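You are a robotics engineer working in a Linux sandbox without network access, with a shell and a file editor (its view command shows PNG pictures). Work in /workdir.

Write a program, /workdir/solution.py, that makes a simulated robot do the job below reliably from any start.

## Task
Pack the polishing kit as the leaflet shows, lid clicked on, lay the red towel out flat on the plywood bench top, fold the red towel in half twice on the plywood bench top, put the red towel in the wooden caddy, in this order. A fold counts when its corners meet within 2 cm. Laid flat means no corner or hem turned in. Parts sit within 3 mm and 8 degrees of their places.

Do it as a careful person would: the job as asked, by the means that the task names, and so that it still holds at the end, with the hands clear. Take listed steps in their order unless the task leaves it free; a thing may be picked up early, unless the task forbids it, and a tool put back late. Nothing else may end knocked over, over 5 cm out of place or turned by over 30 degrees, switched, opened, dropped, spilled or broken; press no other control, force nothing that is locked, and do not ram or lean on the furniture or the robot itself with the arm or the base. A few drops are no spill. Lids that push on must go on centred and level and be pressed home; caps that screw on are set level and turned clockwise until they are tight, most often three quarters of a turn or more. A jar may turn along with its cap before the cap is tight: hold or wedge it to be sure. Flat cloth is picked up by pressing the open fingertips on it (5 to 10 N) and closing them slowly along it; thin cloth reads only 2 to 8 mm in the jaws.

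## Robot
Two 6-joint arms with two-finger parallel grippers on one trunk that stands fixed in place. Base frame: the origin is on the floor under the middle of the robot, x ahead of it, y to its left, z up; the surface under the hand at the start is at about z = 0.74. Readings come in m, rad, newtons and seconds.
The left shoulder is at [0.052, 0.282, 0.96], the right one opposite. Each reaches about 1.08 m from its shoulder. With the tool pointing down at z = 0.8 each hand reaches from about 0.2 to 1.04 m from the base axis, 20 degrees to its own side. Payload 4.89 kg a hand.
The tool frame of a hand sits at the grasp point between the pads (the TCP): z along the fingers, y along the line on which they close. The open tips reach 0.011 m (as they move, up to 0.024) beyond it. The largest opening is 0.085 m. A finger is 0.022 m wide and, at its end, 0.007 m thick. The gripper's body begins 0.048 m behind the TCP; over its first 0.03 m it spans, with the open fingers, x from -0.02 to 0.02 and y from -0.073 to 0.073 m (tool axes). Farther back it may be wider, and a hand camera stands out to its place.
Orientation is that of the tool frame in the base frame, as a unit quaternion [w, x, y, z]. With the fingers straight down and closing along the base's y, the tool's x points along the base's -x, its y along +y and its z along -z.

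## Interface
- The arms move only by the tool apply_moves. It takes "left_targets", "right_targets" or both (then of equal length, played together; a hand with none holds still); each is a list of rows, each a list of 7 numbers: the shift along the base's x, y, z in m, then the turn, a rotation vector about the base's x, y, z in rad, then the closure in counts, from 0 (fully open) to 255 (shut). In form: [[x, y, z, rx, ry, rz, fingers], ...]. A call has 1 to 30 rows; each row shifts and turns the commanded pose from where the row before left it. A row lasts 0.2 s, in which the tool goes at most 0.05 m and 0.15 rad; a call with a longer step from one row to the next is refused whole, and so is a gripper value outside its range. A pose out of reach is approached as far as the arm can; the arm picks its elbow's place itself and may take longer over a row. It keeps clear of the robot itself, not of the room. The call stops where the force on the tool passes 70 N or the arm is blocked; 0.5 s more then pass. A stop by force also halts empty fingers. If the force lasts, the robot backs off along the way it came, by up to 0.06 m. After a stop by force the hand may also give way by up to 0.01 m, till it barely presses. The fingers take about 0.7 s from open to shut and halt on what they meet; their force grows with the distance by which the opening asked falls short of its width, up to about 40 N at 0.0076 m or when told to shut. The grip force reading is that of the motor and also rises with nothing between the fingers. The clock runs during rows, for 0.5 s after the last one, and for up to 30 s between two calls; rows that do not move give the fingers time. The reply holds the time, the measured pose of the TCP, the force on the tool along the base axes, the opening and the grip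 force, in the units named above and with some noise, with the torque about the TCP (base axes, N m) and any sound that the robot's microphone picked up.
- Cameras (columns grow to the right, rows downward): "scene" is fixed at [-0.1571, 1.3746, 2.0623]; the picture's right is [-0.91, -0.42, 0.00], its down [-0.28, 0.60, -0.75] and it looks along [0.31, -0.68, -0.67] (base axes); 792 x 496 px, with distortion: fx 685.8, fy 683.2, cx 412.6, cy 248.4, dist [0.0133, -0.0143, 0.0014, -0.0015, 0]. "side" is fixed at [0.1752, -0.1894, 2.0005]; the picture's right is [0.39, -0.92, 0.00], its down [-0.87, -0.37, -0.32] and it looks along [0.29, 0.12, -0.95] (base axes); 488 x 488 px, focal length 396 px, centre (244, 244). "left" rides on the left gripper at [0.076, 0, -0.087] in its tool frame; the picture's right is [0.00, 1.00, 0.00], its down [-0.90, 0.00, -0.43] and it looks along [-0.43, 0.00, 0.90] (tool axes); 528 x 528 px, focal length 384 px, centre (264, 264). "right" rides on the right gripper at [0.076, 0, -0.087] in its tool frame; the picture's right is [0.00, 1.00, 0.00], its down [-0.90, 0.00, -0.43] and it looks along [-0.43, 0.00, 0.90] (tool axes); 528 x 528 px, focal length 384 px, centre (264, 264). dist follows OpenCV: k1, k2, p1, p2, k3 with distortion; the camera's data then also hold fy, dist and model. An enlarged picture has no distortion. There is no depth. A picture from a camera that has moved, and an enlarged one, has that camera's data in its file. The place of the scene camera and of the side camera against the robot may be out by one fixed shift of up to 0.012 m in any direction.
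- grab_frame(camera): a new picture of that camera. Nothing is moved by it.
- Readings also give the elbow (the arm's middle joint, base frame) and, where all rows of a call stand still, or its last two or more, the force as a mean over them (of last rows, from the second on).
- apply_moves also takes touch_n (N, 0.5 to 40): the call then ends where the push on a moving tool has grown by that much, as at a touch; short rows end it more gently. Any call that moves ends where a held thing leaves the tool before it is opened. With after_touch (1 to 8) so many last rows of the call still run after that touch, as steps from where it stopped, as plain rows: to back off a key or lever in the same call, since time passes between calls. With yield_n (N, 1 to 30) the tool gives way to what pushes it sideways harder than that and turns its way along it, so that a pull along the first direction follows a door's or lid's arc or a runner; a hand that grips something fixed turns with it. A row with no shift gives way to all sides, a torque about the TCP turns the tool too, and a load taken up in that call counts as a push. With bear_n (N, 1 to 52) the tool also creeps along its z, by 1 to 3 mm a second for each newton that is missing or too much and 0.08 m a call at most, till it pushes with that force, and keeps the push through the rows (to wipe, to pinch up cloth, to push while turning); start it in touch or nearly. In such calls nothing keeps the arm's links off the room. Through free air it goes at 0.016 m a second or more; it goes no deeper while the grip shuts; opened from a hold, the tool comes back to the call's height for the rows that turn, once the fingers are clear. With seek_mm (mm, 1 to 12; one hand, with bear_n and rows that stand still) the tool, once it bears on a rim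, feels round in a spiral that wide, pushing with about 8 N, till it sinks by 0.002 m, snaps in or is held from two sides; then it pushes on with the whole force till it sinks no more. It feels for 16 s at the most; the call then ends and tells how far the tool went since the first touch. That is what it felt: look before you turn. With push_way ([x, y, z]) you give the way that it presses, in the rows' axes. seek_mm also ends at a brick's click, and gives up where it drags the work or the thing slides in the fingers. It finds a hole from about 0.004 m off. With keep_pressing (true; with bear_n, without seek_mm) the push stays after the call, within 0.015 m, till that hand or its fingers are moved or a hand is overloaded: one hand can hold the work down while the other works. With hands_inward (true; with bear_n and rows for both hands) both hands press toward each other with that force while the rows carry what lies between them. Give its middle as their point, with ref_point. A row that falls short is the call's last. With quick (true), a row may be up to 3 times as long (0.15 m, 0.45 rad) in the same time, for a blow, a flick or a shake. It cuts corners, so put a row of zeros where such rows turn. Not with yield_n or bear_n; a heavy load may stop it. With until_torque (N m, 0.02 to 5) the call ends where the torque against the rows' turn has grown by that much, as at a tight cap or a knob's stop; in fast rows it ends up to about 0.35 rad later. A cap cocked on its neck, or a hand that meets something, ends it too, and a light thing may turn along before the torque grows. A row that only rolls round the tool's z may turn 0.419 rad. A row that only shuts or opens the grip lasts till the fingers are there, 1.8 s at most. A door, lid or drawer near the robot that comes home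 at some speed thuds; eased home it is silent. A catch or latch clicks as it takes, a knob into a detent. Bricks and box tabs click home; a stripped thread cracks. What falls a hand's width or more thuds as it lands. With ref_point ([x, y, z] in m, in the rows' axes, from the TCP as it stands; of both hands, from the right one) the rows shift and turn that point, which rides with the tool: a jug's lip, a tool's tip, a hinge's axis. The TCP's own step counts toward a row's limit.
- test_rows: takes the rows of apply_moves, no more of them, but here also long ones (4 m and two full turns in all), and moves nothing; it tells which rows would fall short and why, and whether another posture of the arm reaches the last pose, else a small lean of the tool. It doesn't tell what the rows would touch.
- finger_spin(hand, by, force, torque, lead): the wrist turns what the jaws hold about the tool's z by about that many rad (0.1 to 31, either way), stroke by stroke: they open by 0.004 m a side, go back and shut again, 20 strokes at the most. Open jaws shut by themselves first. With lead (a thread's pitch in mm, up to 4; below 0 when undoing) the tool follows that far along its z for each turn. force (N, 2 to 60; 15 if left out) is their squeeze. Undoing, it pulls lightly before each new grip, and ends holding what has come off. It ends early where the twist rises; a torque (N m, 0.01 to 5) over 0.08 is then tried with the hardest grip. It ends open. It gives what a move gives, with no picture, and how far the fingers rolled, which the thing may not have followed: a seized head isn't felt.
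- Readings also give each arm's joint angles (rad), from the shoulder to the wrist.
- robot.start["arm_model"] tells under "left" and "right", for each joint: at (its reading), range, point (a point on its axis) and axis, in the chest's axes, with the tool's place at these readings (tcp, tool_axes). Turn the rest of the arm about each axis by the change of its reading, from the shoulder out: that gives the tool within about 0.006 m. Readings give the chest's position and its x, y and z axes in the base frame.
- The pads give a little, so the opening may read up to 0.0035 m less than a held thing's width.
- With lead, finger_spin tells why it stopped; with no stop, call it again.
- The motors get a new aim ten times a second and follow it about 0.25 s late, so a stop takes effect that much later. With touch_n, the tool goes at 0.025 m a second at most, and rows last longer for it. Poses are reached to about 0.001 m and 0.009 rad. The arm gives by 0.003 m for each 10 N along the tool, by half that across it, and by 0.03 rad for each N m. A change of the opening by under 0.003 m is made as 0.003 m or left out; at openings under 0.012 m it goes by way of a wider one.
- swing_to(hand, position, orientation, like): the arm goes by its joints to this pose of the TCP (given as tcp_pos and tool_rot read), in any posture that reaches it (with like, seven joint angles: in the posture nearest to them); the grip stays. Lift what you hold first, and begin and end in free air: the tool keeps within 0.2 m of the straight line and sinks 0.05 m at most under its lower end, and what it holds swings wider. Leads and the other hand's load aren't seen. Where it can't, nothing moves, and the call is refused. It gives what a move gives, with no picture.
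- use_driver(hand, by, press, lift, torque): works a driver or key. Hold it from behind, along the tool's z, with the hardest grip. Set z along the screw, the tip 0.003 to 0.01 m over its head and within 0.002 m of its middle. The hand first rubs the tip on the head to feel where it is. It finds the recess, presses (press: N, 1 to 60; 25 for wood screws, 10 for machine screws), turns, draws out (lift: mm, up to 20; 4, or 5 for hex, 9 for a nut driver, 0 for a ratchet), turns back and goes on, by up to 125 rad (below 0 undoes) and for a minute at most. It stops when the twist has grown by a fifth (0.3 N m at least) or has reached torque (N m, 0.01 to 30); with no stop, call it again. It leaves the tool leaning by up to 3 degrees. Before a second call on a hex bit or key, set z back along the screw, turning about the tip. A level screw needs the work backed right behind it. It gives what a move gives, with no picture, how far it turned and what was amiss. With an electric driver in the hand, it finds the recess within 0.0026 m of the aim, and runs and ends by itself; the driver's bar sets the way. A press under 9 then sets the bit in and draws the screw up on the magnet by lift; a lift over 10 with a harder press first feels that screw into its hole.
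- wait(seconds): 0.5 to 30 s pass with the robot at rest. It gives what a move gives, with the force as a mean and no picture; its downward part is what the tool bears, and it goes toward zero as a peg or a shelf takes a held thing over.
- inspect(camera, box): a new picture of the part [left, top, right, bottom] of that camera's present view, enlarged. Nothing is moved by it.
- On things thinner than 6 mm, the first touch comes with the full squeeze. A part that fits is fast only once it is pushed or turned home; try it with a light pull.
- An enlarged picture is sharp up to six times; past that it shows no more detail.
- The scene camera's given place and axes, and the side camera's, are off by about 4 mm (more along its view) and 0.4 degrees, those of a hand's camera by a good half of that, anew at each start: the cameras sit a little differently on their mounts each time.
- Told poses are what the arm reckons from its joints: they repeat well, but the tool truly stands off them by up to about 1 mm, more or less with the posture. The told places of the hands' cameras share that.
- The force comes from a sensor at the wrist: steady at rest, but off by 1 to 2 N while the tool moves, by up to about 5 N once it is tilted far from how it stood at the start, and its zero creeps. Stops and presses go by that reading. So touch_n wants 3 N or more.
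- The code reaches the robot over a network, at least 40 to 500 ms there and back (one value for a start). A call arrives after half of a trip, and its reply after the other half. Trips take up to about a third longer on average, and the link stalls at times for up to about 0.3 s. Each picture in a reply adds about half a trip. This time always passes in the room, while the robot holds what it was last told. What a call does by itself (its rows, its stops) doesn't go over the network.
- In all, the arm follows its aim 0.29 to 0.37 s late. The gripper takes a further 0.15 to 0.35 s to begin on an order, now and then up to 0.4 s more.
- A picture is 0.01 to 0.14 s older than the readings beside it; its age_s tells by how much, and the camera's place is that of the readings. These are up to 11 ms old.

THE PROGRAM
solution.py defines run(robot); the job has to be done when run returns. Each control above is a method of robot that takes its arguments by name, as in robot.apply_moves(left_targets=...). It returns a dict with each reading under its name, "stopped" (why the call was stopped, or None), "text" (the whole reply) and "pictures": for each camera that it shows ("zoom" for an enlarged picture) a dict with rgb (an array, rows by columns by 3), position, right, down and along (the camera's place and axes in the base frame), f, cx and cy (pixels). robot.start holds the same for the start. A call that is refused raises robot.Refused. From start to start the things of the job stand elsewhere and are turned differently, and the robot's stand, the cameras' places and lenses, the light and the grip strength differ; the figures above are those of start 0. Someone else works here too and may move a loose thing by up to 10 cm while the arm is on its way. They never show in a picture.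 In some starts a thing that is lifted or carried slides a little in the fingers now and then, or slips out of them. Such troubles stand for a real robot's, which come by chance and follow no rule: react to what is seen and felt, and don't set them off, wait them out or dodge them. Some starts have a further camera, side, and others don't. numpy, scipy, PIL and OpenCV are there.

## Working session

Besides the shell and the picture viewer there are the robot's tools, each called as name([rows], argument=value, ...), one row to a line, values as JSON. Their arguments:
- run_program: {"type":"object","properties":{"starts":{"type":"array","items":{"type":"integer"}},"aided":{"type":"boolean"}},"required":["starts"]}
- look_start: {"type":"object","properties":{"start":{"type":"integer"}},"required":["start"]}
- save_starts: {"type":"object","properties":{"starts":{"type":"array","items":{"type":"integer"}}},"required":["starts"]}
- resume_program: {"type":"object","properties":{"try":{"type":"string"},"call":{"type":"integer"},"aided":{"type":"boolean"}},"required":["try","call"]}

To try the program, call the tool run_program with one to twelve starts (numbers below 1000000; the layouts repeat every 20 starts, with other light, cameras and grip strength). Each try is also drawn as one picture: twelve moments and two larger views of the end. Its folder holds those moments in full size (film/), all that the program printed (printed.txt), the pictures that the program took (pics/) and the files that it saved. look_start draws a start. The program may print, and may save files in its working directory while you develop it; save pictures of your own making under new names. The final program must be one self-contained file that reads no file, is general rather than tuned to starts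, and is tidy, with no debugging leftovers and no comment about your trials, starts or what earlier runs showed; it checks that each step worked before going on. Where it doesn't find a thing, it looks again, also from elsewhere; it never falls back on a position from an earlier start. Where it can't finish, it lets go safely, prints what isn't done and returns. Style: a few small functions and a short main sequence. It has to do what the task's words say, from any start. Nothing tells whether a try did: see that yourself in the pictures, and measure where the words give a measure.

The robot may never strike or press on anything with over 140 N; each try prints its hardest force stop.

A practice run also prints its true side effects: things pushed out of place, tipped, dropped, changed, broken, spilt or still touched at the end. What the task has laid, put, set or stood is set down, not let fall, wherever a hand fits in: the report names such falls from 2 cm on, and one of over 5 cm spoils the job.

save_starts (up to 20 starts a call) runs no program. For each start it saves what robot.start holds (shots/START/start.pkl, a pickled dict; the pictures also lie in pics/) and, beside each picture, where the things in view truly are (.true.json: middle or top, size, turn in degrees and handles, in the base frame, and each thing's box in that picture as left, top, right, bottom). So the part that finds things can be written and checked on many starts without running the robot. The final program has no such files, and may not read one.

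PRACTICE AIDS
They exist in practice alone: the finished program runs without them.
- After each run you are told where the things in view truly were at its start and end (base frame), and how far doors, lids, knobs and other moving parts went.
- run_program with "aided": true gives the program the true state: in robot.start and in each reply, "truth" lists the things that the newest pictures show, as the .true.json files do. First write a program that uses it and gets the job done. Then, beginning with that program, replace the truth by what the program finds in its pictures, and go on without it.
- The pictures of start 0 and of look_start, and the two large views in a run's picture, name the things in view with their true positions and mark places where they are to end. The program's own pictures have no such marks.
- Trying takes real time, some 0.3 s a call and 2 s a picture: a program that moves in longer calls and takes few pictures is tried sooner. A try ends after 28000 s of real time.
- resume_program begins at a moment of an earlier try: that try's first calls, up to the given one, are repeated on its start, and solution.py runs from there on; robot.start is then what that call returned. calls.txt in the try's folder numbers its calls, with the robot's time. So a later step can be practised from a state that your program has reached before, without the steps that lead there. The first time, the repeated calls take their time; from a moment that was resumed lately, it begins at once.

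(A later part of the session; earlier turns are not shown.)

```bash
cd /workdir && cat src/d_towel.py src/f_main.py
```

```text
# ---------------------------------------------------------------- seeing the towel

TOWEL = 0.326
DIAGONAL = TOWEL * np.sqrt(2)
PINCH = 0.045


def outline_in(view, height=0.002):
    """The outline of the towel as this picture shows it, in points a millimetre apart, or None."""
    cell, corner = 0.001, np.array([0.2, -0.8])
    mask = np.uint8(view.chart(view.shares["towel"], corner, (1000, 1500), cell, height) > 0.5)
    contours = [contour for contour in cv2.findContours(mask, cv2.RETR_EXTERNAL, cv2.CHAIN_APPROX_NONE)[0]
                if cv2.contourArea(contour) > 5000]
    return corner + cell * max(contours, key=cv2.contourArea)[:, 0, ::-1] if contours else None


def area_of(outline):
    return cv2.contourArea(np.float32(outline))


def box_of(outline):
    """The smallest rectangle round the outline: its middle and its half sides, the longer one first."""
    corners = cv2.boxPoints(cv2.minAreaRect(np.float32(outline))).astype(float)
    return corners.mean(axis=0), *sorted(np.diff(corners[:3], axis=0) / 2, key=np.linalg.norm, reverse=True)


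def look_down(job, hand, xy, span):
    """Bring this hand's camera over the point, high enough to take in a span; the other hand stands back."""
    offset = LENS + max(0.35, 1.45 * span) * np.array([-0.22, 0, 0.975])
    options = [(posed(at(xy), offset, (yaw, lean, 0)), 0.03 * abs(lean - 0.2) + 0.002 * abs(yaw))
               for yaw, lean in product((-0.5, 0, 0.5), LEANS)]
    job.arms.park(OTHER[hand])
    job.arms.travel({hand: job.room.best_pose(hand, options, OPEN)[0]}, 0.15, width=OPEN, rest=2)
    return job.look(hand)


def see_towel(job, hand, near, span):
    """The whole outline of the towel, which is first looked for near this point, and the view of it."""
    for y in (0.2, -0.1, 0.4, 0.1, 0.2):
        view = look_down(job, hand, near, span)
        outline = outline_in(view)
        if outline is not None and in_sight(view, np.c_[outline, [BENCH] * len(outline)]).all():
            return outline, view
        near, span = (job.room.front + 0.2, y) if outline is None else box_of(outline)[0], min(1.25 * span, 0.6)
    raise Trouble("cannot see the whole towel")


@dataclass
class Tip:
    """A point of the outline, the way from it into the cloth, and the angle of the outline there."""
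    point: np.ndarray
    inward: np.ndarray
    angle: float

    @classmethod
    def at(cls, outline, index):
        rays = np.roll(outline, -index, axis=0) - outline[index]
        beyond = np.flatnonzero(np.linalg.norm(rays, axis=1) > 0.045)
        first, second = unit(rays[beyond[0]]), unit(rays[beyond[-1]])
        return cls(outline[index], unit(first + second + 1e-9), np.arccos(np.clip(first @ second, -1, 1)))

    def inset(self, depth):
        return self.point + depth * self.inward


def tips_of(outline):
    """The ends of the outline's longest chord, and the points farthest to either side of it."""
    hull = cv2.convexHull(np.float32(outline), returnPoints=False)[:, 0]
    spans = np.linalg.norm(outline[hull, None] - outline[hull], axis=2)
    ends = hull[list(np.unravel_index(spans.argmax(), spans.shape))]
    aside = outline @ across(outline[ends[1]] - outline[ends[0]])
    return [[Tip.at(outline, index) for index in pair] for pair in (ends, (aside.argmin(), aside.argmax()))]


# ---------------------------------------------------------------- handling the towel

def share_out(points):
    """Which hand takes which of two points."""
    return dict(zip(HANDS, sorted(points, key=lambda point: -point[1] - 0.3 * point[0])))


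def tip_pose(point, angles):
    """The pose that has the lower edge of the shut fingertips at this point."""
    return posed(point + 0.011 * abs(np.sin(angles[1])) * UP, (0, 0, tip_reach(0.0)), angles)


def gap_between(left, right):
    """The room between the two hands and wrists at these poses."""
    first, second = [np.r_[hand_balls(pose, PINCH), arm_balls(hand, pose)[1]] for hand, pose in zip(HANDS, (left, right))]
    return (np.linalg.norm(first[:, None, :3] - second[:, :3], axis=2) - first[:, None, 3] - second[:, 3]).min()


def rate_routes(room, routes, turns=(-np.pi, 0, np.pi)):
    """Ways (worth, poses by hand) of following routes of (fingertip point, yaw), with the hands turned and leaning."""
    options = []
    for hand, route in routes.items():
        plans = [[tip_pose(point, (yaw + turn, lean, 0)) for point, yaw in route] for turn, lean in product(turns, LEANS)]
        rated = [(min(0.02, *(room.clearance(hand, pose, 0.03) for pose in poses)) - 0.015 * abs(poses[0][4])
                  - 0.002 * abs(poses[0][3]), poses) for poses in plans if max(abs(pose[3]) for pose in poses) < 2.2]
        options.append(sorted(rated, key=lambda option: -option[0])[:20])
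    for choice in product(*options):
        ratings, paths = zip(*choice)
        yield sum(ratings) + min(0.05, *map(gap_between, *paths)) - 0.05, dict(zip(routes, paths))


def plan_routes(job, routes, **options):
    """The best poses for these routes that the arms can follow."""
    refused = []
    for worth, plan in sorted(rate_routes(job.room, routes, **options), key=lambda way: -way[0]):
        angles = np.array([poses[0][3:] for poses in plan.values()])
        if worth > -0.04 and all(np.abs(angles - other).max() > 0.15 for other in refused):
            if job.arms.reaches({hand: [shifted(poses[0], 0.12 * UP), *poses] for hand, poses in plan.items()}):
                if refused or worth < -0.005: note("plan", float(worth), len(refused))  #D
                return plan
            refused.append(angles)
    raise Trouble("the towel lies out of reach")


def jaw_yaw(closing):
    """The yaw, within a quarter turn of zero, at which the jaws close along this direction."""
    return bearing(closing) % np.pi - np.pi / 2


def press_on(job, poses, width, force):
    """Set the fingertips on the cloth at these poses."""
    arms = job.arms
    arms.travel({hand: shifted(pose, 0.05 * UP) for hand, pose in poses.items()}, 0.12, width=width, rest=1)
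    arms.lead({hand: [shifted(pose, 0.006 * UP)] for hand, pose in poses.items()}, step=0.02)
    arms.jaws(list(poses), width, rows=6, bear_n=force, push_way=[0, 0, -1])


def drag(job, plan, width, force):
    """Slide the cloth under the fingertips from the first poses of the plan to the second."""
    arms = job.arms
    press_on(job, {hand: poses[0] for hand, poses in plan.items()}, width, force)
    arms.move({hand: [np.r_[poses[1][:2], arms.pose(hand)[2], poses[1][3:]]] for hand, poses in plan.items()},
              step=0.009, bear_n=force, push_way=[0, 0, -1])
    for _ in range(2):
        if arms.raise_by(list(plan), 0.04, step=0.02):
            break


def pinch(job, poses, width):
    """Gather the cloth between the fingertips at these poses; a hand that stays empty opens wider."""
    arms, empty, force = job.arms, list(poses), 7
    for wider in (0, 0.008, 0.016, 0.004):
        press_on(job, {hand: poses[hand] for hand in empty}, width + wider, force)
        for _ in range(3):
            arms.asked.update({hand: min(OPEN, max(0.0, arms.width(hand))) for hand in empty})
            if arms.jaws(empty, 0.0, rows=9, bear_n=force, push_way=[0, 0, -1]):
                break
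        empty = [hand for hand in empty if arms.width(hand) < 0.0006]
        if not empty:
            return
    raise Trouble("the towel does not come between the fingers")


def release(job, width=0.04):
    """Open both hands and lift them off the cloth."""
    job.arms.jaws(HANDS, width, rows=4)
    job.arms.move({hand: [shifted(job.arms.pose(hand), height * UP) for height in (0.01, 0.02, 0.05)] for hand in HANDS},
                  step=0.02)


def homeward(room, spots, length):
    """Where two opposite corners go, this far apart, for the towel to lie square at its folding place."""
    chord = spots[LEFT] - spots[RIGHT]
    reach = length / 2 * unit(np.copysign(1, chord))
    return {hand: room.home() + SIDE[hand] * reach for hand in HANDS}


def tent(job, ends):
    """Lift the towel by two opposite corners, so that the other two fall out, and set it down again."""
    spots = share_out([tip.inset(0.035) for tip in ends])
    goals = homeward(job.room, spots, np.linalg.norm(spots[LEFT] - spots[RIGHT]))
    first, last = [jaw_yaw(across(places[LEFT] - places[RIGHT])) for places in (spots, goals)]
    last += np.pi * round((first - last) / np.pi)
    plan = plan_routes(job, {hand: [(at(spots[hand]), first), (at(spots[hand], 0.01), first)]
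                             + [(at(goals[hand], height), last) for height in (0.01, 0.14, 0.005)] for hand in HANDS})
    pinch(job, {hand: poses[0] for hand, poses in plan.items()}, 0.04)
    for stage in (slice(1, 3), slice(3, 4), slice(4, 5)):
        job.arms.move({hand: poses[stage] for hand, poses in plan.items()}, step=0.015)
    release(job)


def smooth(job, tips, force):
    """Draw two opposite corners apart under the fingertips."""
    spots = share_out([tip.inset(0.03) for tip in tips])
    goals = homeward(job.room, spots, DIAGONAL - 0.06)
    routes = {hand: [(at(spots[hand]), 0), (at(goals[hand]), 0)] for hand in HANDS}
    drag(job, plan_routes(job, routes, turns=np.arange(-1.6, 1.7, 0.4)), 0.0, force)


def spread(job):
    """Open the towel out and smooth it until it lies as a full square."""
    middle, lifted = (job.room.front + 0.21, 0.2), False
    for done in range(10):
        outline, _ = see_towel(job, LEFT, middle, DIAGONAL)
        (ends, sides), middle = tips_of(outline), box_of(outline)[0]
        sharp = max(tip.angle for tip in sides) < 1.85
        stretched = np.linalg.norm(ends[1].point - ends[0].point) > DIAGONAL - 0.025
        tw('spread', outline)  #D
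        if sharp and area_of(outline) > 0.945 * TOWEL ** 2:
            return
        unfolded, lifted = sharp or lifted, stretched and not (sharp or lifted)
        if lifted:
            tent(job, ends)
        else:
            smooth(job, sides if unfolded else ends, 4 if done < 4 else 8)
    raise Trouble("the towel does not lie flat")


# ---------------------------------------------------------------- the job

def persist(job, step, *details):
    """Do a step on the towel; after a mishap, let go and begin it again."""
    for job.room.setbacks in range(3):
        try:
            return step(job, *details)
        except Trouble as trouble:
            if job.room.setbacks == 2:
                raise
            print("Trying again:", trouble)
            clear_hands(job)


def clear_hands(job):
    """Set down what the hands hold of the towel, and take them out of the way."""
    arms = job.arms
    holding = [hand for hand in HANDS if 0.0006 < arms.width(hand) < 0.012 and arms.asked[hand] == 0]
    if holding:
        arms.move({hand: [np.r_[max(arms.pose(hand)[0], job.room.front + 0.05), arms.pose(hand)[1], BENCH + 0.07,
                                arms.pose(hand)[3:]]] for hand in holding}, step=0.012, touch_n=8)
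        arms.jaws(holding, 0.04, rows=4)
    arms.park(*HANDS)


def run(robot):
    job = Job(robot)
    begin(job)  #D
    steps = [("pack the kit", lambda: pack_kit(job)),
             ("lay the towel flat", lambda: persist(job, spread)),
             ("fold the towel", lambda: (persist(job, fold, 0), persist(job, turn_towel, 1, np.pi / 2))),
             ("fold it again", lambda: (persist(job, fold, 1), persist(job, turn_towel, 2, np.pi))),
             ("put it in the caddy", lambda: (persist(job, stow), check_tray(job)))]
    for done, (_, step) in enumerate(steps):
        try:
            step()
        except (Trouble, robot.Refused) as trouble:
            print(f"Stopped: {trouble}. Not done: " + "; ".join(name for name, _ in steps[done:]))
            break
    clear_hands(job)
```

```bash
cd /workdir && cat src/e_fold.py
```

```text
# ---------------------------------------------------------------- folding

OVERHANG = 0.021                            # much more, and the hem hangs down
TILTS = (1.0, 0.9, 0.8, 0.7, 0.6, 0.5)
# the lower fingertip's distance from the bench's edge, its height, and the opening, as the jaws shut on a hem
CLOSING = [(0.011, -0.013, 0.06), (0.005, 0.004, 0.03), (0.004, 0.004, 0.012), (0.004, 0.004, 0)]
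LAYER = 0.0012                              # what one layer of cloth reads in the jaws


def corners_of(outline):
    """The corners of a four-sided outline that lies about square to the bench: [near, far][right, left]."""
    middle, *halves = box_of(outline)
    ahead, aside = sorted(halves, key=lambda half: -abs(unit(half)[0]))
    axes = np.array([ahead * np.sign(ahead[0]), aside * np.sign(aside[1])])
    local = (outline - middle) @ np.linalg.inv(axes)
    sides = [[np.polyfit(*local[(sign * local[:, axis] > 0.6) & (abs(local[:, 1 - axis]) < 0.8)][:, [1 - axis, axis]].T, 1)
              for sign in (-1, 1)] for axis in (0, 1)]
    return middle + np.array([[np.linalg.solve([[1, -end[0]], [-side[0], 1]], [end[1], side[1]])
                               for side in sides[1]] for end in sides[0]]) @ axes


def find_front(view, outline, guess):
    """The x of the bench's near edge on both sides of the towel."""
    cell, corner = 0.0005, np.array([guess - 0.03, outline[:, 1].min() - 0.05])
    size = (120, int((np.ptp(outline[:, 1]) + 0.1) / cell))
    warmth = view.chart(view.tint[..., 1] + view.tint[..., 2], corner, size, cell)
    profile = np.median(np.c_[warmth[:, :80], warmth[:, -80:]], axis=1)
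    return corner[0] + cell * ndimage.gaussian_filter1d(np.exp(profile), 2, order=1).argmax()


def tilted(point, yaw, lean, tilt, width=0.0):
    """The pose with the fingertips about this point and the hand then tipped to point forward."""
    turn = Rotation.from_rotvec([0, -tilt, 0]) * Rotation.from_euler("ZY", (yaw, lean))
    return posed(point, (0, 0, tip_reach(width)), turn.as_euler("ZYX"))


def see_folded(job, folds):
    """The corners of the towel, which must lie as the neat rectangle that so many folds give."""
    size = TOWEL / np.array([(1, 1), (1, 2), (2, 2)][folds])
    outline, view = see_towel(job, RIGHT, job.room.home() - 0.02 * AHEAD, size[0] + 0.06)
    tw('FOLDS %d' % folds, outline)  #D
    sides = 2 * np.linalg.norm(box_of(outline)[1:], axis=1)
    if np.abs(sides - size).max() > 0.025 or area_of(outline) < 0.88 * sides.prod():
        raise Trouble("the towel does not lie neatly")
    if not folds:
        job.room.front = find_front(view, outline, job.room.front)
        note('front', np.array([job.room.front - job.true_front]))  #D
    return corners_of(outline)


def shove(job, spot, goal, turn):
    """Slide and turn the towel under the open fingertips of the right hand."""
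    drag(job, {RIGHT: [posed(at(xy, 0.004), (0, 0, tip_reach(OPEN)), (yaw, 0, 0))
                       for xy, yaw in [(spot, -turn / 2), (goal, turn / 2)]]}, OPEN, 8)


def slide_out(job, corners, length):
    """Slide the towel until its near side stands out over the bench's edge; give its corners.

    That side droops, so its place is reckoned from the far one. The cloth is always drawn, never pushed.
    """
    goal = np.array([job.room.front - OVERHANG + 0.003 * job.room.setbacks + length, job.room.home()[1]])
    for _ in range(4):
        near, far = corners
        if (np.abs(far.mean(axis=0) - goal) < (0.003, 0.015)).all() and np.ptp(far[:, 0]) < 0.006:
            return corners
        side = unit(far[1] - far[0])
        inward = far[:, 0].mean() > goal[0]
        back = length - 0.065 if inward else 0.06
        shove(job, far.mean(axis=0) + back * across(side), goal - (back + 0.002 * inward) * AHEAD, np.arcsin(side[0]))
        outline, _ = see_towel(job, RIGHT, goal - length / 2 * AHEAD, length + 0.03)
        corners = corners_of(outline)
        tw('slid', outline); note('overhang', job.room.front + length - corners[1, :, 0], 'true', (job.true_front - np.sort(true_corners()[:, 0])).clip(-0.1))  #D
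    raise Trouble("the towel does not slide to the bench's edge")


def scoop(room, y, angles, tilt):
    """Poses that bring one finger under the hem that stands out at this y, and then raise it between the jaws."""
    low = max(0.016 - OPEN * np.sin(tilt), -0.04)
    stations = [(0, 0.07, OPEN, 0), (0.033, 0.03, OPEN, tilt), (0.033, low, OPEN, tilt), (0.005, low, OPEN, tilt),
                *[(*station, tilt) for station in CLOSING]]
    return [tilted(at((room.front - back + width / 2 * np.cos(tip), y), height + width / 2 * np.sin(tip)), *angles, tip, width)
            for back, height, width, tip in stations]


def take_hem(job, paths, layers):
    """Scoop up the hem and grip it by its faces."""
    arms = job.arms
    arms.travel({hand: poses[0] for hand, poses in paths.items()}, 0.1, width=OPEN)
    arms.lead({hand: poses[1:4] for hand, poses in paths.items()}, step=0.015, rest=1)
    for stage, (_, _, width) in enumerate(CLOSING, 4):
        for _ in range(3):
            if arms.move({hand: [poses[stage]] for hand, poses in paths.items()}, step=0.006, width=width):
                break
    rel('shut', job)  #D
    if not all(0.5 * layers * LAYER < arms.width(hand) < layers * LAYER + 0.0025 for hand in paths):
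        arms.jaws(list(paths), 0.03, rows=2)
        arms.move({hand: poses[1::-1] for hand, poses in paths.items()}, step=0.012)
        raise Trouble("the hem does not lie flat between the fingers")


def arc(start, goal, angles, tilt, back):
    """Poses that carry the hem, which is held at the start, over to the goal; the hand tips from `tilt` to `back`."""
    held = TOWEL - np.linalg.norm(goal - start)
    drawn = 0.015 * (1 - tilt)              # a steep hand draws the cloth in as it shuts
    way, top = goal - (held + drawn - 0.003) * AHEAD - start, TOWEL / 2 - held - 0.024
    return [tilted(at(start + share * way, 0.014 + height * top), *angles, tip) for share, height, tip in
            [(0.02, 0.1, tilt), (0.4, 0.92, 0.2), (0.5, 1, 0), (0.6, 0.92, 0), (0.82, 0.42, back), (0.96, 0.1, back), (1, 0, back)]]


def plan_fold(job, corners):
    """For each hand, the poses that take up its near corner and those that lay it on the far one."""
    room, (near, far) = job.room, corners
    apart = near[1, 1] - near[0, 1] - 0.04
    starts = {hand: np.array([room.front - 0.004, near[:, 1].mean() + SIDE[hand] * apart / 2]) for hand in HANDS}
    goals = {hand: far.mean(axis=0) + SIDE[hand] * apart / 2 * unit(far[1] - far[0]) for hand in HANDS}
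    wide = apart > 0.2
    for back, tilt, leans in product((-0.3, 0), TILTS, [(0, 0), (0.3, 0)] if wide else [(-0.3, -0.3), (-0.1, -0.5)]):
        angles = {hand: (-SIDE[hand] * np.pi / 2, lean) for hand, lean in zip(HANDS, leans)}
        taking = {hand: scoop(room, starts[hand][1], angles[hand], tilt) for hand in HANDS}
        laying = {hand: arc(starts[hand], goals[hand], angles[hand], tilt, back) for hand in HANDS}
        if (min(room.clearance(hand, pose, 0.02) for hand in HANDS for pose in laying[hand]) > 0
                and job.arms.reaches({hand: taking[hand] + laying[hand] for hand in HANDS})):
            note('fold', back, tilt, leans)  #D
            return taking, laying
    raise Trouble("the towel lies out of reach")


def fold(job, folds):
    """Carry the near side of the towel, which has so many folds as yet, over onto the far one."""
    taking, laying = plan_fold(job, slide_out(job, see_folded(job, folds), TOWEL))
    job.arms.park(RIGHT)
    mark(job)  #D
    take_hem(job, taking, 2 ** folds)
    job.arms.lead(laying, step=0.012, rest=1)
    rel('down', job)  #D
    sweep_off(job, HANDS, AHEAD)
    job.arms.move({hand: [shifted(job.arms.pose(hand), [0, 0.06 * SIDE[hand], 0.05])] for hand in HANDS})
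    job.arms.park(*HANDS)


def turn_towel(job, folds, angle):
    """Turn the folded towel on the bench."""
    shove(job, see_folded(job, folds).mean(axis=(0, 1)), job.room.home(), angle)


def sweep_off(job, hands, way):
    """Let go of a hem, moving on so that it falls forward."""
    arms = job.arms
    arms.jaws(hands, 0.014, rows=2)
    arms.move({hand: [shifted(arms.pose(hand), np.r_[0.013 * way, 0.013])] for hand in hands}, step=0.006, width=0.04)
    arms.move({hand: [shifted(arms.pose(hand), np.r_[0.01 * way, 0.04])] for hand in hands}, step=0.01)


# ---------------------------------------------------------------- stowing

SLING = 0.143                               # how far the folded towel hangs below the fingertips
OFF_CENTRE = 0.016                          # it is held this much nearer to its four corners


def plan_laying(job):
    """The right hand's yaw and lean for taking the folded towel, its poses for laying it, and their direction."""
    room, options = job.room, []
    tray = from_caddy(room.caddy, TRAY)
    for quarter, lean, sense in product(range(-4, 5), LEANS, (-1, 1)):
        yaw = room.caddy[2] + quarter * np.pi / 2
        way = sense * across(heading(yaw))
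        if abs(yaw) < 2.2 and way @ across(heading(room.caddy[2])) < 0.5:
            middle = tray - sense * OFF_CENTRE * heading(yaw)
            poses = [posed(at(middle + ahead * way, TRAY_FLOOR + height), (0, 0, tip_reach(0.0)), (yaw, lean, 0))
                     for ahead, height in [(-0.109, SLING + 0.04), (-0.094, SLING + 0.003), (-0.069, SLING - 0.008),
                                           (-0.044, SLING - 0.03), (0.016, 0.055), (0.056, 0.014)]]
            worth = (min(0.015, *(room.clearance(RIGHT, pose, 0.03) for pose in poses))
                     - 0.03 * abs(lean) - 0.002 * abs(yaw - sense * np.pi / 2))
            options.append((worth, (sense * np.pi / 2, lean), poses, way))
    for worth, angles, poses, way in sorted(options, key=lambda option: -option[0])[:8]:
        if job.arms.reaches({RIGHT: [shifted(poses[0], 0.07 * UP), *poses]}):
            note('stow', float(worth), way, poses[-1][3:])  #D
            return angles, poses, way
    raise Trouble("the caddy's tray is out of reach")


def stow(job):
    """Take the folded towel by its open side, which lies near, and lay it in the caddy's tray."""
    arms, room = job.arms, job.room
    near, _ = slide_out(job, see_folded(job, 2), TOWEL / 2 - 0.002)
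    mark(job)  #D
    survey(job)
    angles, laying, way = plan_laying(job)
    spot = np.array([room.front - 0.004, near[:, 1].mean() - OFF_CENTRE])
    tilt = next((tilt for tilt in TILTS if arms.reaches({RIGHT: scoop(room, spot[1], angles, tilt)})), TILTS[-1])
    take_hem(job, {RIGHT: scoop(room, spot[1], angles, tilt)}, 4)
    arms.lead({RIGHT: [tilted(at(spot + ahead * AHEAD, height), *angles, tip) for ahead, height, tip in
                       [(0.005, 0.025, tilt), (0.08, 0.12, 0.2), (0.12, SLING + 0.03, 0), (0.12, SLING + 0.11, 0)]]}, step=0.015)
    rel('hang %.1f' % tilt, job)  #D
    arms.lead({RIGHT: [shifted(laying[0], 0.07 * UP), laying[0]]}, step=0.02, rest=4)
    snap(job)  #D
    arms.lead({RIGHT: laying[1:]}, step=0.012)
    sweep_off(job, [RIGHT], way)


def check_tray(job):
    """Make sure that the towel lies folded within the tray."""
    outline = outline_in(look_down(job, RIGHT, from_caddy(job.room.caddy, TRAY), 0.26), 0.008)
    tw('TRAY', outline); note(to_caddy(job.room.caddy, true_corners()[:, :2].mean(axis=0)))  #D
    if outline is None or np.abs(to_caddy(job.room.caddy, outline) - TRAY).max() > 0.12:
        raise Trouble("the towel does not lie within the tray")
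    if abs(area_of(outline) / TOWEL ** 2 - 0.26) > 0.03:
        raise Trouble("the towel has not stayed folded")
```

```bash
cd /workdir && cat devlib.py exp.py dev.sh final.sh vis.py tmp/near.py; cat exp_drop.py; ls runs | tail -30
```

```text
import pickle
np.set_printoptions(precision=4, suppress=True, linewidth=150, legacy='1.25')
def thing(truth,name,key='centre'):
    truth=truth['things'] if isinstance(truth,dict) else truth
    return next((t for t in truth if t['name']==name and key in t),None)
def fmt(a):
    if isinstance(a,Part): return a.name
    if isinstance(a,np.ndarray): return str((a*1000).round(1) if np.abs(a).max()<0.2 else a.round(2))
    if isinstance(a,float): return f'{a:.3f}'
    return str(a)
class Spy:
    n=0
    def __init__(s,r): s.r=r; s.start=r.start; s.Refused=r.Refused
    def __getattr__(s,k):
        def f(**a):
            Spy.n+=1; o=getattr(s.r,k)(**a); Spy.last=o
            snd=[l for l in o['text'].split('\n') if any(w in l.lower() for w in ('sound','hear','click','thud'))]
            if snd or (o.get('stopped') and 'touch_n' not in a): note('!',k,o['stopped'],[x[:120] for x in snd])
            return o
        return f
import builtins
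def log(*a):
    with open('log.txt','a') as f: builtins.print(*a,file=f)
def print(*a): log(f'#{Spy.n}',*a); builtins.print(f'#{Spy.n}',*a)
def note(*a): log(f'#{Spy.n}',*map(fmt,a))
TRUE={'wax tin':'wax tin','tin lid':'tin lid','brush':'round waxing brush','phial':'phial of polish','wax stick':'carnauba stick'}
def inhand(job,view,grip):
    pose=job.arms.pose(RIGHT); foot,axis=grip.place(pose); back=attitude(pose[3:]).inv()
    sc,f=fit_part(view,grip.part,foot,axis,reach=30)
    t=thing(Spy.last['truth'],TRUE[grip.part.name]) if 'truth' in Spy.last else None
    if np.linalg.norm(f-foot)>0.003 or (t and np.linalg.norm(np.array(t["centre"])-foot-axis*grip.part.height/2)>0.002): note("inhand",grip.part,float(sc),back.apply(f-foot),*( ('true',back.apply(np.array(t['centre'])-foot-axis*grip.part.height/2),np.diff(t['foot_top_z'])) if t else ()))
def snap(job,size=0.45):
    c=job.robot.start['pictures'].get('scene')
    if c is None: c=getattr(job,'scene',None) or job.robot.grab_frame(camera='scene')['pictures']['scene']; job.scene=c
    p=(job.arms.pose(RIGHT)[:3]*0.7+job.arms.pose(LEFT)[:3]*0.3) if job.arms.pose(RIGHT)[1]>-0.15 else job.arms.pose(RIGHT)[:3]
    p[2]=0.83; d=p-c['position']; z=d@c['along']; u=c['cx']+c['f']*(d@c['right'])/z; v=c['cy']+c['f']*(d@c['down'])/z; h=size/z*c['f']/2
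    job.robot.inspect(camera='scene',box=[int(max(u-h,0)),int(max(v-h,0)),int(min(u+h,792)),int(min(v+h,496))])
    t=thing(Spy.last['truth'],'red towel') if 'truth' in Spy.last else None
    if t: log('      hang',(1000*(np.array(t['own_corners'])-[*job.arms.pose(RIGHT)[:2],0.74])).round().astype(int).tolist())
def tw(tag,outline=None):
    t=thing(Spy.last['truth'],'red towel') if 'truth' in Spy.last else None
    extra=''
    if outline is not None:
        m,a,b=box_of(outline); extra='box %dx%d fill %.3f area %.3f'%(2000*np.linalg.norm(a),2000*np.linalg.norm(b),area_of(outline)/4/np.linalg.norm(a)/np.linalg.norm(b),area_of(outline)/TOWEL**2)
    if not t: return note(tag,extra)
    c=np.array(t['own_corners']); D=lambda i,j:int(1000*np.linalg.norm(c[i,:2]-c[j,:2])); I=lambda v:np.round(1000*v).astype(int).tolist()
    pairs=[(i,j) for i in range(4) for j in range(i) if D(i,j)<120]
    if len(pairs)>2: o=np.argsort(c[:,2]); extra+=' GAP %d %s'%(max(D(i,j) for i in range(4) for j in range(i)),I((c[o[1:]]-c[o[0]])[:,:2]))
    elif pairs: extra+=' GAP %d %s'%(max(D(*p) for p in pairs),[I(np.diff(c[sorted(p,key=lambda i:c[i,2])],axis=0)[0,:2]) for p in pairs])
    else: extra+=' diag %d %d'%(D(0,2),D(1,3))
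    note(tag,'open',t['lies_open'],'top',int(1000*(t['top_z']-0.74)),extra)
def prepare(robot):
    job=Job(Spy(robot)); job.packed=list(KIT) if robot.start['time']>1 else []
    job.arms.travel({LEFT: PARKED[LEFT], RIGHT: (0.48, -0.3, 1.2, 0, 0, 0)}, rest=1,width=OPEN)
    find_edges(job.look(), job.room); survey(job)
    return job
def quick(robot):
    job=Job(Spy(robot)); job.packed=list(KIT)
    tr=job.robot.grab_frame(camera='scene')['truth']; T=lambda n,k='centre':thing(tr,n,k)
    job.scene=Spy.last['pictures']['scene']
    room=job.room; b=T('plywood bench top','top'); room.front=b['top'][0]-0.35; room.wall=b['top'][1]-0.595; room.leaflet=room.front+0.46
    c=T('wooden caddy'); room.caddy=np.array([*c['centre'][:2],np.radians(c['yaw'])])
    for p in KIT:
        t=T(TRUE[p.name])
        if t: room.places[p]=(np.array([*t['centre'][:2],t['foot_top_z'][0]]),UP)
    return job

HOMEY=0
def true_corners():
    t=thing(Spy.last['truth'],'red towel') if 'truth' in Spy.last else None
    return np.array(t['own_corners']) if t else np.zeros((4,3))
def mark(job):
    job.robot.grab_frame(camera='scene'); c=true_corners(); o=np.argsort(c[:,0]); job.ref=(c,sorted(o[:2],key=lambda i:c[i,1])+sorted(o[2:],key=lambda i:c[i,1]))
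def rel(tag,job):
    h=RIGHT; job.robot.inspect(camera=h,box=[114,200,414,500]); p=job.arms.pose(h); p=p[:3]+attitude(p[3:]).apply([0,0,0.024]); c0,o=job.ref; c=true_corners(); d=(c-[*p[:2],0.74])[o]*1000
    I=lambda v:np.round(v).astype(int)
    log('   ',tag,'w',round(job.arms.width(LEFT)*1000,1),round(job.arms.width(RIGHT)*1000,1),'x',I(d[:,0]),'y',I(d[:,1]),'z',I(d[:,2]),'far moved',I(1000*(c-c0)[o[2:],:2]).tolist())
def resumed(robot):
    robot=Spy(robot); robot.start=robot.wait(seconds=0.5)
    tr=robot.grab_frame(camera='scene')['truth']; T=lambda n,k='centre':thing(tr,n,k)
    job=Job(robot); job.packed=list(KIT); job.scene=Spy.last['pictures']['scene']
    room=job.room; b=T('plywood bench top','top'); job.true_front=room.front=b['top'][0]-0.35; room.wall=b['top'][1]-0.595; room.leaflet=room.front+0.46
    c=T('wooden caddy'); room.caddy=np.array([*c['centre'][:2],np.radians(c['yaw'])])
    room.places={p:(seat_of(room,p),UP) for p in KIT}
    return job
def showlog(): builtins.print(open('log.txt').read())
def begin(job):
    tr=job.robot.start.get('truth'); b=thing(tr,'plywood bench top','top') if tr else None
    job.true_front=b['top'][0]-0.35 if b else 0
main=run
def run(robot):
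    import re
    main(Spy(robot))
    L=open('log.txt').read().split('\n')
    builtins.print('spreads',sum('spread' in l for l in L),'slides',sum(' slid open' in l for l in L),'gaps',*[re.search(r'(FOLDS \d|TRAY)',l).group()[-1]+':'+re.search(r'GAP (\d+)',l).group(1) for l in L if re.search('(FOLDS [12]|TRAY).*GAP',l)])
#!/bin/bash
cd /workdir; cat src/[a-y]_*.py devlib.py ${1:-exp.py} > solution.py; python -m pyflakes solution.py 2>/dev/null; python -c "import ast;ast.parse(open('solution.py').read())"
#!/bin/bash
cd /workdir; python - <<'P'
import glob
parts=[''.join(l for l in open(f) if not l.rstrip().endswith('#D')).strip('\n') for f in sorted(glob.glob('src/[a-y]_*.py'))]
open('solution.py','w').write('\n\n\n'.join(parts)+'\n')
P
python -c "import ast;ast.parse(open('solution.py').read())"; wc -l solution.py
import sys; sys.path.insert(0,'/workdir')
from tools import *
import glob as _g
for f in sorted(_g.glob('/workdir/src/[a-y]_*.py')): exec(compile(open(f).read(),f,'exec'))
np.set_printoptions(precision=4,suppress=True,linewidth=170)
TN=dict(zip(['wax tin','tin lid','round waxing brush','phial of polish','carnauba stick'],KIT))
def logs(pat='011'):
    for r in sorted(_g.glob(f'/workdir/runs/{pat}*')):
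        s=int(r.split('start')[1]); yield s,truth(s),pickle.load(open(r+'/log.pkl','rb'))
PAL=dict(wood=(200,170,110),pale=(255,255,200),tray=(150,80,40),towel=(255,0,120),yellow=(255,255,0),grey=(180,200,255),black=(0,0,0),red=(255,0,0),brown=(70,30,0),green=(0,160,0))
def classes(v): return sum(v.shares[k][...,None]*np.array(c) for k,c in PAL.items()).astype(np.uint8)
def load(f):
    if ':' in f:
        r,n=f.split(':'); f=sorted(_g.glob(f'/workdir/runs/{r.replace("_","_start")}/pics/{n}*.png'))[0]
    d=json.load(open(f[:-4]+'.json')); d={k:(np.array(v) if isinstance(v,list) else v) for k,v in d.items()}; d['rgb']=cv2.imread(f)[...,::-1].copy(); return d
import json
import sys,glob,subprocess
# near.py cols size run:call ... -> picture nearest after the given call number (by calls.txt order)
def pic(r,c,k=0):
    d=f'/workdir/runs/{r.replace("_","_start")}'; calls=[l.split() for l in open(d+'/calls.txt') if l[0].isdigit()]
    n=sum(1 for x in calls if int(x[0])<c and x[-1] in('grab_frame','inspect'))
    fs=[f for f in sorted(glob.glob(d+'/pics/*.png')) if not f.split('/')[-1].startswith('000')]
    return r+':'+fs[min(n+k,len(fs)-1)].split('/')[-1][:3]
it=[]
for s in sys.argv[3:]:
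    r,c,*k=s.split(':'); it+=[pic(r,int(c),int(j)) for j in (k[0].split(',') if k else [0])]
subprocess.run(['python','/workdir/pick.py',*sys.argv[1:3],*it])
real_carry=carry; DROPPED=set()
def carry(job,goal):
    part=job.grip.part
    if part in DROPPED: return real_carry(job,goal)
    DROPPED.add(part); arms=job.arms; go=arms.go
    def cut(hand,*w,**o):
        k=int(RNG.integers(1,len(w))); last=w[k-1].copy()
        if part.height>0.04: last[4]+=RNG.choice([-0.4,0.45]); last[2]+=0.012
        else: last[2]+=0.008
        go(hand,*w[:k-1],last,**o); arms.jaws([RIGHT],arms.width(RIGHT)+0.02,rows=2); job.grip=None
        note('DROP',part,k,len(w)); return False
    arms.go=cut
    try: real_carry(job,goal)
    finally: del arms.go
def begin(job): pass
def run(robot):
    global RNG
    RNG=np.random.default_rng(int(robot.start['right_tcp_pos'][0]*1e4)+int(robot.start['pictures']['right']['rgb'].sum()))
    job=Job(Spy(robot))
    try: pack_kit(job)
    except Trouble as t: print('FAILED',t)
045_start6
045_start9
046_start0
046_start1
046_start10
046_start7
047_start15
047_start18
047_start3
047_start4
048_start21
048_start22
048_start25
048_start26
049_start21
049_start22
049_start25
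049_start26
049_start27
049_start28
049_start31
049_start34
049_start37
049_start39
049_start49
049_start53
050_start39
051_start34
052_start21
053_start21
```

```bash
cd /workdir && ./final.sh && grep -n "note(\|tw(\|rel(\|snap(\|mark(\|inhand\|begin(" solution.py | head
```

```text
1324 solution.py
```

run_program(starts=[60,61,62,63,64,65,66,67,68,69])

```text
start 60: the program ran to its end; ended at 713 s after 345 calls; force stops 0; side effects: none; picture: runs/054_start60/film.png
truly, at the start (base frame, m): wooden caddy middle [0.595, -0.324, 0.755], turned -96.0 degrees; wax tin middle [0.707, -0.134, 0.755], turned -45.0 degrees; round waxing brush middle [0.563, -0.15, 0.776], turned -95.0 degrees; phial of polish middle [0.395, -0.145, 0.776], turned -18.0 degrees; carnauba stick middle [0.437, -0.082, 0.765], turned 133.0 degrees; tin lid middle [0.604, -0.01, 0.745], turned 83.0 degrees; red towel middle [0.523, 0.196, 0.744], its own corners [[0.484, 0.167, 0.742], [0.386, 0.011, 0.741], [0.522, 0.238, 0.742], [0.672, 0.373, 0.741]], 68% lying open; plywood bench top top [0.69, 0.015, 0.74], turned -90.0 degrees; wooden caddy top [0.559, -0.32, 0.745], turned -96.0 degrees; leaflet middle [0.907, -0.102, 0.873], turned -88.0 degrees
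truly, at the end (base frame, m): wooden caddy middle [0.596, -0.324, 0.755], turned -96.0 degrees; wax tin middle [0.716, -0.26, 0.767], turned -45.0 degrees; round waxing brush middle [0.708, -0.322, 0.788], turned 155.0 degrees; phial of polish middle [0.702, -0.377, 0.788], turned 55.0 degrees; carnauba stick middle [0.697, -0.425, 0.777], turned -146.0 degrees; tin lid middle [0.716, -0.26, 0.779], turned 83.0 degrees; red towel middle [0.554, -0.321, 0.749], its own corners [[0.463, -0.382, 0.746], [0.519, -0.342, 0.746], [0.473, -0.392, 0.748], [0.468, -0.393, 0.746]], 26% lying open; plywood bench top top [0.69, 0.015, 0.74], turned -90.0 degrees; wooden caddy top [0.559, -0.32, 0.745], turned -96.0 degrees
Trying again: the brush is not between the fingers
Trying again: the brush has slid in the fingers

start 61: the program ran to its end; ended at 1015 s after 523 calls; force stops 0; side effects: none; picture: runs/054_start61/film.png
truly, at the start (base frame, m): wooden caddy middle [0.749, -0.358, 0.755], turned -2.0 degrees; wax tin middle [0.777, -0.127, 0.755], turned -88.0 degrees; round waxing brush middle [0.739, -0.043, 0.776], turned 24.0 degrees; phial of polish middle [0.561, -0.261, 0.776], turned -47.0 degrees; carnauba stick middle [0.521, -0.15, 0.765], turned 50.0 degrees; tin lid middle [0.668, -0.132, 0.745], turned -139.0 degrees; red towel middle [0.634, 0.195, 0.744], its own corners [[0.594, 0.167, 0.742], [0.493, 0.013, 0.741], [0.634, 0.237, 0.742], [0.787, 0.369, 0.741]], 68% lying open; plywood bench top top [0.79, -0.035, 0.74], turned -90.0 degrees; wooden caddy top [0.748, -0.395, 0.745], turned -2.0 degrees; leaflet middle [1.002, -0.187, 0.873], turned -87.0 degrees
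truly, at the end (base frame, m): wooden caddy middle [0.835, -0.339, 0.755], turned -2.0 degrees; wax tin middle [0.761, -0.225, 0.767], turned -83.0 degrees; round waxing brush middle [0.826, -0.222, 0.79], turned 23.0 degrees; phial of polish middle [0.731, -0.079, 0.754], turned -113.0 degrees; carnauba stick middle [0.521, -0.15, 0.765], turned 50.0 degrees; tin lid middle [0.761, -0.225, 0.779], turned 163.0 degrees; red towel middle [0.634, 0.195, 0.744], its own corners [[0.594, 0.167, 0.742], [0.493, 0.013, 0.741], [0.634, 0.237, 0.742], [0.787, 0.369, 0.741]], 68% lying open; plywood bench top top [0.79, -0.035, 0.74], turned -90.0 degrees; wooden caddy top [0.834, -0.376, 0.745], turned -2.0 degrees
Trying again: the wax tin has moved
Trying again: the caddy has moved
Stopped: the phial is not in its place. Not done: pack the kit; lay the towel flat; fold the towel; fold it again; put it in the caddy

start 62: the program ran to its end; ended at 1137 s after 475 calls; force stops 0; side effects: none; picture: runs/054_start62/film.png
truly, at the start (base frame, m): wooden caddy middle [0.619, -0.336, 0.755], turned 6.0 degrees; wax tin middle [0.819, 0.041, 0.755], turned 124.0 degrees; round waxing brush middle [0.794, -0.154, 0.776], turned 0.0 degrees; phial of polish middle [0.518, -0.114, 0.776], turned -86.0 degrees; carnauba stick middle [0.698, 0.013, 0.765], turned -165.0 degrees; tin lid middle [0.837, -0.061, 0.745], turned -80.0 degrees; red towel middle [0.689, 0.226, 0.744], its own corners [[0.65, 0.197, 0.742], [0.552, 0.041, 0.741], [0.688, 0.268, 0.742], [0.838, 0.403, 0.741]], 68% lying open; plywood bench top top [0.79, 0.015, 0.74], turned -90.0 degrees; wooden caddy top [0.623, -0.373, 0.745], turned 6.0 degrees
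truly, at the end (base frame, m): wooden caddy middle [0.619, -0.336, 0.755], turned 6.0 degrees; wax tin middle [0.531, -0.233, 0.767], turned 124.0 degrees; round waxing brush middle [0.593, -0.226, 0.788], turned 0.0 degrees; phial of polish middle [0.648, -0.22, 0.788], turned -86.0 degrees; carnauba stick middle [0.697, -0.216, 0.777], turned -166.0 degrees; tin lid middle [0.531, -0.233, 0.779], turned -81.0 degrees; red towel middle [0.622, -0.376, 0.751], its own corners [[0.547, -0.452, 0.751], [0.54, -0.445, 0.749], [0.541, -0.457, 0.751], [0.571, -0.457, 0.755]], 27% lying open; plywood bench top top [0.79, 0.015, 0.74], turned -90.0 degrees; wooden caddy top [0.623, -0.373, 0.745], turned 6.0 degrees
Trying again: the towel does not lie flat
Trying again: the hem does not lie flat between the fingers
Trying again: the hem does not lie flat between the fingers

start 63: the program ran to its end; ended at 591 s after 272 calls; force stops 0; side effects: none; picture: runs/054_start63/film.png
truly, at the start (base frame, m): wooden caddy middle [0.713, -0.334, 0.755], turned 12.0 degrees; wax tin middle [0.852, -0.062, 0.755], turned -25.0 degrees; round waxing brush middle [0.646, -0.088, 0.776], turned -176.0 degrees; phial of polish middle [0.817, 0.087, 0.776], turned -41.0 degrees; carnauba stick middle [0.542, -0.001, 0.765], turned 26.0 degrees; tin lid middle [0.728, -0.029, 0.745], turned 57.0 degrees; red towel middle [0.667, 0.217, 0.744], its own corners [[0.629, 0.185, 0.742], [0.538, 0.026, 0.741], [0.664, 0.259, 0.742], [0.808, 0.4, 0.741]], 68% lying open; plywood bench top top [0.84, 0.015, 0.74], turned -90.0 degrees; wooden caddy top [0.72, -0.37, 0.745], turned 12.0 degrees
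truly, at the end (base frame, m): wooden caddy middle [0.712, -0.334, 0.755], turned 12.0 degrees; wax tin middle [0.614, -0.241, 0.767], turned -25.0 degrees; round waxing brush middle [0.674, -0.227, 0.788], turned -176.0 degrees; phial of polish middle [0.728, -0.216, 0.788], turned -29.0 degrees; carnauba stick middle [0.775, -0.206, 0.777], turned 26.0 degrees; tin lid middle [0.614, -0.241, 0.779], turned 57.0 degrees; red towel middle [0.714, -0.378, 0.751], its own corners [[0.644, -0.463, 0.749], [0.644, -0.464, 0.747], [0.648, -0.465, 0.746], [0.649, -0.466, 0.752]], 25% lying open; plywood bench top top [0.84, 0.015, 0.74], turned -90.0 degrees; wooden caddy top [0.72, -0.37, 0.745], turned 12.0 degrees
Trying again: the brush has moved

start 64: the program ran to its end; ended at 615 s after 271 calls; force stops 0; side effects: none; picture: runs/054_start64/film.png
truly, at the start (base frame, m): wooden caddy middle [0.716, -0.373, 0.755], turned -19.0 degrees; wax tin middle [0.83, 0.026, 0.755], turned 1.0 degrees; round waxing brush middle [0.836, -0.128, 0.776], turned 125.0 degrees; phial of polish middle [0.553, -0.057, 0.776], turned 73.0 degrees; carnauba stick middle [0.531, -0.13, 0.765], turned -7.0 degrees; tin lid middle [0.749, -0.126, 0.745], turned -69.0 degrees; red towel middle [0.682, 0.221, 0.744], its own corners [[0.639, 0.197, 0.742], [0.52, 0.057, 0.741], [0.687, 0.263, 0.742], [0.854, 0.376, 0.741]], 68% lying open; plywood bench top top [0.84, 0.015, 0.74], turned -90.0 degrees; wooden caddy top [0.704, -0.408, 0.745], turned -19.0 degrees
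truly, at the end (base frame, m): wooden caddy middle [0.715, -0.372, 0.755], turned -19.0 degrees; wax tin middle [0.679, -0.24, 0.767], turned 0.0 degrees; round waxing brush middle [0.738, -0.261, 0.788], turned 125.0 degrees; phial of polish middle [0.79, -0.279, 0.788], turned 62.0 degrees; carnauba stick middle [0.836, -0.294, 0.777], turned -18.0 degrees; tin lid middle [0.679, -0.24, 0.779], turned -70.0 degrees; red towel middle [0.712, -0.397, 0.751], its own corners [[0.816, -0.363, 0.749], [0.814, -0.357, 0.748], [0.813, -0.356, 0.746], [0.811, -0.359, 0.751]], 25% lying open; plywood bench top top [0.84, 0.015, 0.74], turned -90.0 degrees; wooden caddy top [0.703, -0.407, 0.745], turned -19.0 degrees

start 65: the program ran to its end; ended at 740 s after 294 calls; force stops 0; side effects: none; picture: runs/054_start65/film.png
truly, at the start (base frame, m): wooden caddy middle [0.76, -0.482, 0.755], turned 88.0 degrees; wax tin middle [0.897, -0.293, 0.755], turned 104.0 degrees; round waxing brush middle [0.717, -0.243, 0.776], turned -179.0 degrees; phial of polish middle [0.826, -0.101, 0.776], turned -154.0 degrees; carnauba stick middle [0.705, -0.17, 0.765], turned -142.0 degrees; tin lid middle [0.85, -0.202, 0.745], turned -47.0 degrees; red towel middle [0.768, 0.095, 0.744], its own corners [[0.722, 0.076, 0.742], [0.589, -0.051, 0.741], [0.777, 0.136, 0.742], [0.955, 0.231, 0.741]], 68% lying open; plywood bench top top [0.89, -0.135, 0.74], turned -90.0 degrees; wooden caddy top [0.797, -0.484, 0.745], turned 88.0 degrees
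truly, at the end (base frame, m): wooden caddy middle [0.76, -0.482, 0.755], turned 88.0 degrees; wax tin middle [0.645, -0.554, 0.767], turned 56.0 degrees; round waxing brush middle [0.647, -0.491, 0.788], turned 123.0 degrees; phial of polish middle [0.65, -0.436, 0.788], turned 126.0 degrees; carnauba stick middle [0.651, -0.388, 0.777], turned 137.0 degrees; tin lid middle [0.645, -0.554, 0.779], turned -138.0 degrees; red towel middle [0.8, -0.481, 0.75], its own corners [[0.889, -0.411, 0.749], [0.886, -0.411, 0.747], [0.881, -0.406, 0.746], [0.884, -0.413, 0.751]], 26% lying open; plywood bench top top [0.89, -0.135, 0.74], turned -90.0 degrees; wooden caddy top [0.797, -0.483, 0.745], turned 88.0 degrees
Trying again: the wax tin is not between the fingers
Trying again: the brush is not between the fingers

start 66: the program ran to its end; ended at 566 s after 253 calls; force stops 0; side effects: none; picture: runs/054_start66/film.png
truly, at the start (base frame, m): wooden caddy middle [0.752, -0.422, 0.755], turned 88.0 degrees; wax tin middle [0.884, -0.216, 0.755], turned -97.0 degrees; round waxing brush middle [0.691, -0.214, 0.776], turned 116.0 degrees; phial of polish middle [0.752, -0.241, 0.776], turned -125.0 degrees; carnauba stick middle [0.701, -0.108, 0.765], turned 82.0 degrees; tin lid middle [0.851, -0.098, 0.745], turned 179.0 degrees; red towel middle [0.776, 0.108, 0.744], its own corners [[0.745, 0.07, 0.742], [0.684, -0.102, 0.745], [0.766, 0.148, 0.742], [0.882, 0.313, 0.741]], 68% lying open; plywood bench top top [0.89, -0.085, 0.74], turned -90.0 degrees; wooden caddy top [0.789, -0.424, 0.745], turned 88.0 degrees
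truly, at the end (base frame, m): wooden caddy middle [0.752, -0.422, 0.755], turned 87.0 degrees; wax tin middle [0.637, -0.494, 0.767], turned -96.0 degrees; round waxing brush middle [0.64, -0.431, 0.788], turned -175.0 degrees; phial of polish middle [0.642, -0.377, 0.788], turned -56.0 degrees; carnauba stick middle [0.644, -0.329, 0.777], turned 161.0 degrees; tin lid middle [0.637, -0.494, 0.779], turned -180.0 degrees; red towel middle [0.794, -0.43, 0.75], its own corners [[0.858, -0.52, 0.75], [0.855, -0.52, 0.748], [0.863, -0.516, 0.746], [0.863, -0.516, 0.752]], 26% lying open; plywood bench top top [0.89, -0.085, 0.74], turned -90.0 degrees; wooden caddy top [0.789, -0.424, 0.745], turned 87.0 degrees

start 67: the program ran to its end; ended at 746 s after 294 calls; force stops 0; side effects: none; picture: runs/054_start67/film.png
truly, at the start (base frame, m): wooden caddy middle [0.691, -0.268, 0.755], turned -91.0 degrees; wax tin middle [0.771, -0.012, 0.755], turned 172.0 degrees; round waxing brush middle [0.864, -0.079, 0.776], turned -67.0 degrees; phial of polish middle [0.599, -0.038, 0.776], turned 176.0 degrees; carnauba stick middle [0.666, -0.062, 0.765], turned 42.0 degrees; tin lid middle [0.766, -0.098, 0.745], turned 88.0 degrees; red towel middle [0.695, 0.205, 0.744], its own corners [[0.653, 0.179, 0.742], [0.539, 0.035, 0.741], [0.698, 0.246, 0.742], [0.861, 0.365, 0.741]], 68% lying open; plywood bench top top [0.84, 0.015, 0.74], turned -90.0 degrees; wooden caddy top [0.654, -0.268, 0.745], turned -91.0 degrees
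truly, at the end (base frame, m): wooden caddy middle [0.691, -0.267, 0.755], turned -91.0 degrees; wax tin middle [0.805, -0.192, 0.767], turned 138.0 degrees; round waxing brush middle [0.803, -0.255, 0.788], turned -148.0 degrees; phial of polish middle [0.802, -0.31, 0.788], turned 96.0 degrees; carnauba stick middle [0.802, -0.358, 0.777], turned -39.0 degrees; tin lid middle [0.805, -0.192, 0.779], turned 19.0 degrees; red towel middle [0.655, -0.27, 0.75], its own corners [[0.567, -0.345, 0.749], [0.571, -0.346, 0.748], [0.575, -0.341, 0.746], [0.567, -0.333, 0.751]], 26% lying open; plywood bench top top [0.84, 0.015, 0.74], turned -90.0 degrees; wooden caddy top [0.654, -0.267, 0.745], turned -91.0 degrees
Trying again: the brush has moved
Trying again: the brush has slid in the fingers

start 68: the program ran to its end; ended at 697 s after 278 calls; force stops 0; side effects: none; picture: runs/054_start68/film.png
truly, at the start (base frame, m): wooden caddy middle [0.721, -0.292, 0.755], turned 104.0 degrees; wax tin middle [0.878, -0.03, 0.755], turned -172.0 degrees; round waxing brush middle [0.534, -0.042, 0.776], turned -161.0 degrees; phial of polish middle [0.717, 0.006, 0.776], turned 72.0 degrees; carnauba stick middle [0.634, -0.023, 0.765], turned -69.0 degrees; tin lid middle [0.731, -0.092, 0.745], turned 98.0 degrees; red towel middle [0.719, 0.257, 0.744], its own corners [[0.676, 0.234, 0.742], [0.555, 0.095, 0.741], [0.725, 0.299, 0.742], [0.893, 0.409, 0.741]], 67% lying open; plywood bench top top [0.84, 0.015, 0.74], turned -90.0 degrees; wooden caddy top [0.757, -0.283, 0.745], turned 104.0 degrees
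truly, at the end (base frame, m): wooden caddy middle [0.721, -0.292, 0.755], turned 104.0 degrees; wax tin middle [0.632, -0.394, 0.767], turned 153.0 degrees; round waxing brush middle [0.616, -0.333, 0.788], turned 142.0 degrees; phial of polish middle [0.602, -0.28, 0.788], turned 15.0 degrees; carnauba stick middle [0.591, -0.233, 0.777], turned -138.0 degrees; tin lid middle [0.632, -0.394, 0.779], turned 53.0 degrees; red towel middle [0.761, -0.29, 0.749], its own corners [[0.855, -0.353, 0.75], [0.859, -0.349, 0.747], [0.853, -0.348, 0.746], [0.854, -0.348, 0.755]], 26% lying open; plywood bench top top [0.84, 0.015, 0.74], turned -90.0 degrees; wooden caddy top [0.757, -0.283, 0.745], turned 104.0 degrees

start 69: the program ran to its end; ended at 624 s after 278 calls; force stops 0; side effects: none; picture: runs/054_start69/film.png
truly, at the start (base frame, m): wooden caddy middle [0.823, -0.503, 0.755], turned 8.0 degrees; wax tin middle [0.898, -0.14, 0.755], turned 18.0 degrees; round waxing brush middle [0.986, -0.274, 0.776], turned -80.0 degrees; phial of polish middle [0.831, -0.218, 0.776], turned -137.0 degrees; carnauba stick middle [0.74, -0.26, 0.765], turned 18.0 degrees; tin lid middle [0.795, -0.093, 0.745], turned -3.0 degrees; red towel middle [0.753, 0.137, 0.744], its own corners [[0.709, 0.116, 0.742], [0.581, -0.015, 0.741], [0.761, 0.178, 0.742], [0.935, 0.279, 0.741]], 68% lying open; plywood bench top top [0.89, -0.085, 0.74], turned -90.0 degrees; wooden caddy top [0.828, -0.54, 0.745], turned 8.0 degrees
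truly, at the end (base frame, m): wooden caddy middle [0.823, -0.503, 0.755], turned 8.0 degrees; wax tin middle [0.732, -0.402, 0.767], turned 18.0 degrees; round waxing brush middle [0.795, -0.394, 0.788], turned -80.0 degrees; phial of polish middle [0.849, -0.387, 0.788], turned -136.0 degrees; carnauba stick middle [0.896, -0.38, 0.777], turned 18.0 degrees; tin lid middle [0.732, -0.402, 0.779], turned -3.0 degrees; red towel middle [0.822, -0.543, 0.749], its own corners [[0.746, -0.623, 0.749], [0.748, -0.628, 0.748], [0.752, -0.63, 0.746], [0.752, -0.627, 0.752]], 26% lying open; plywood bench top top [0.89, -0.085, 0.74], turned -90.0 degrees; wooden caddy top [0.828, -0.54, 0.745], turned 8.0 degrees
Trying again: the brush has slid in the fingers
```

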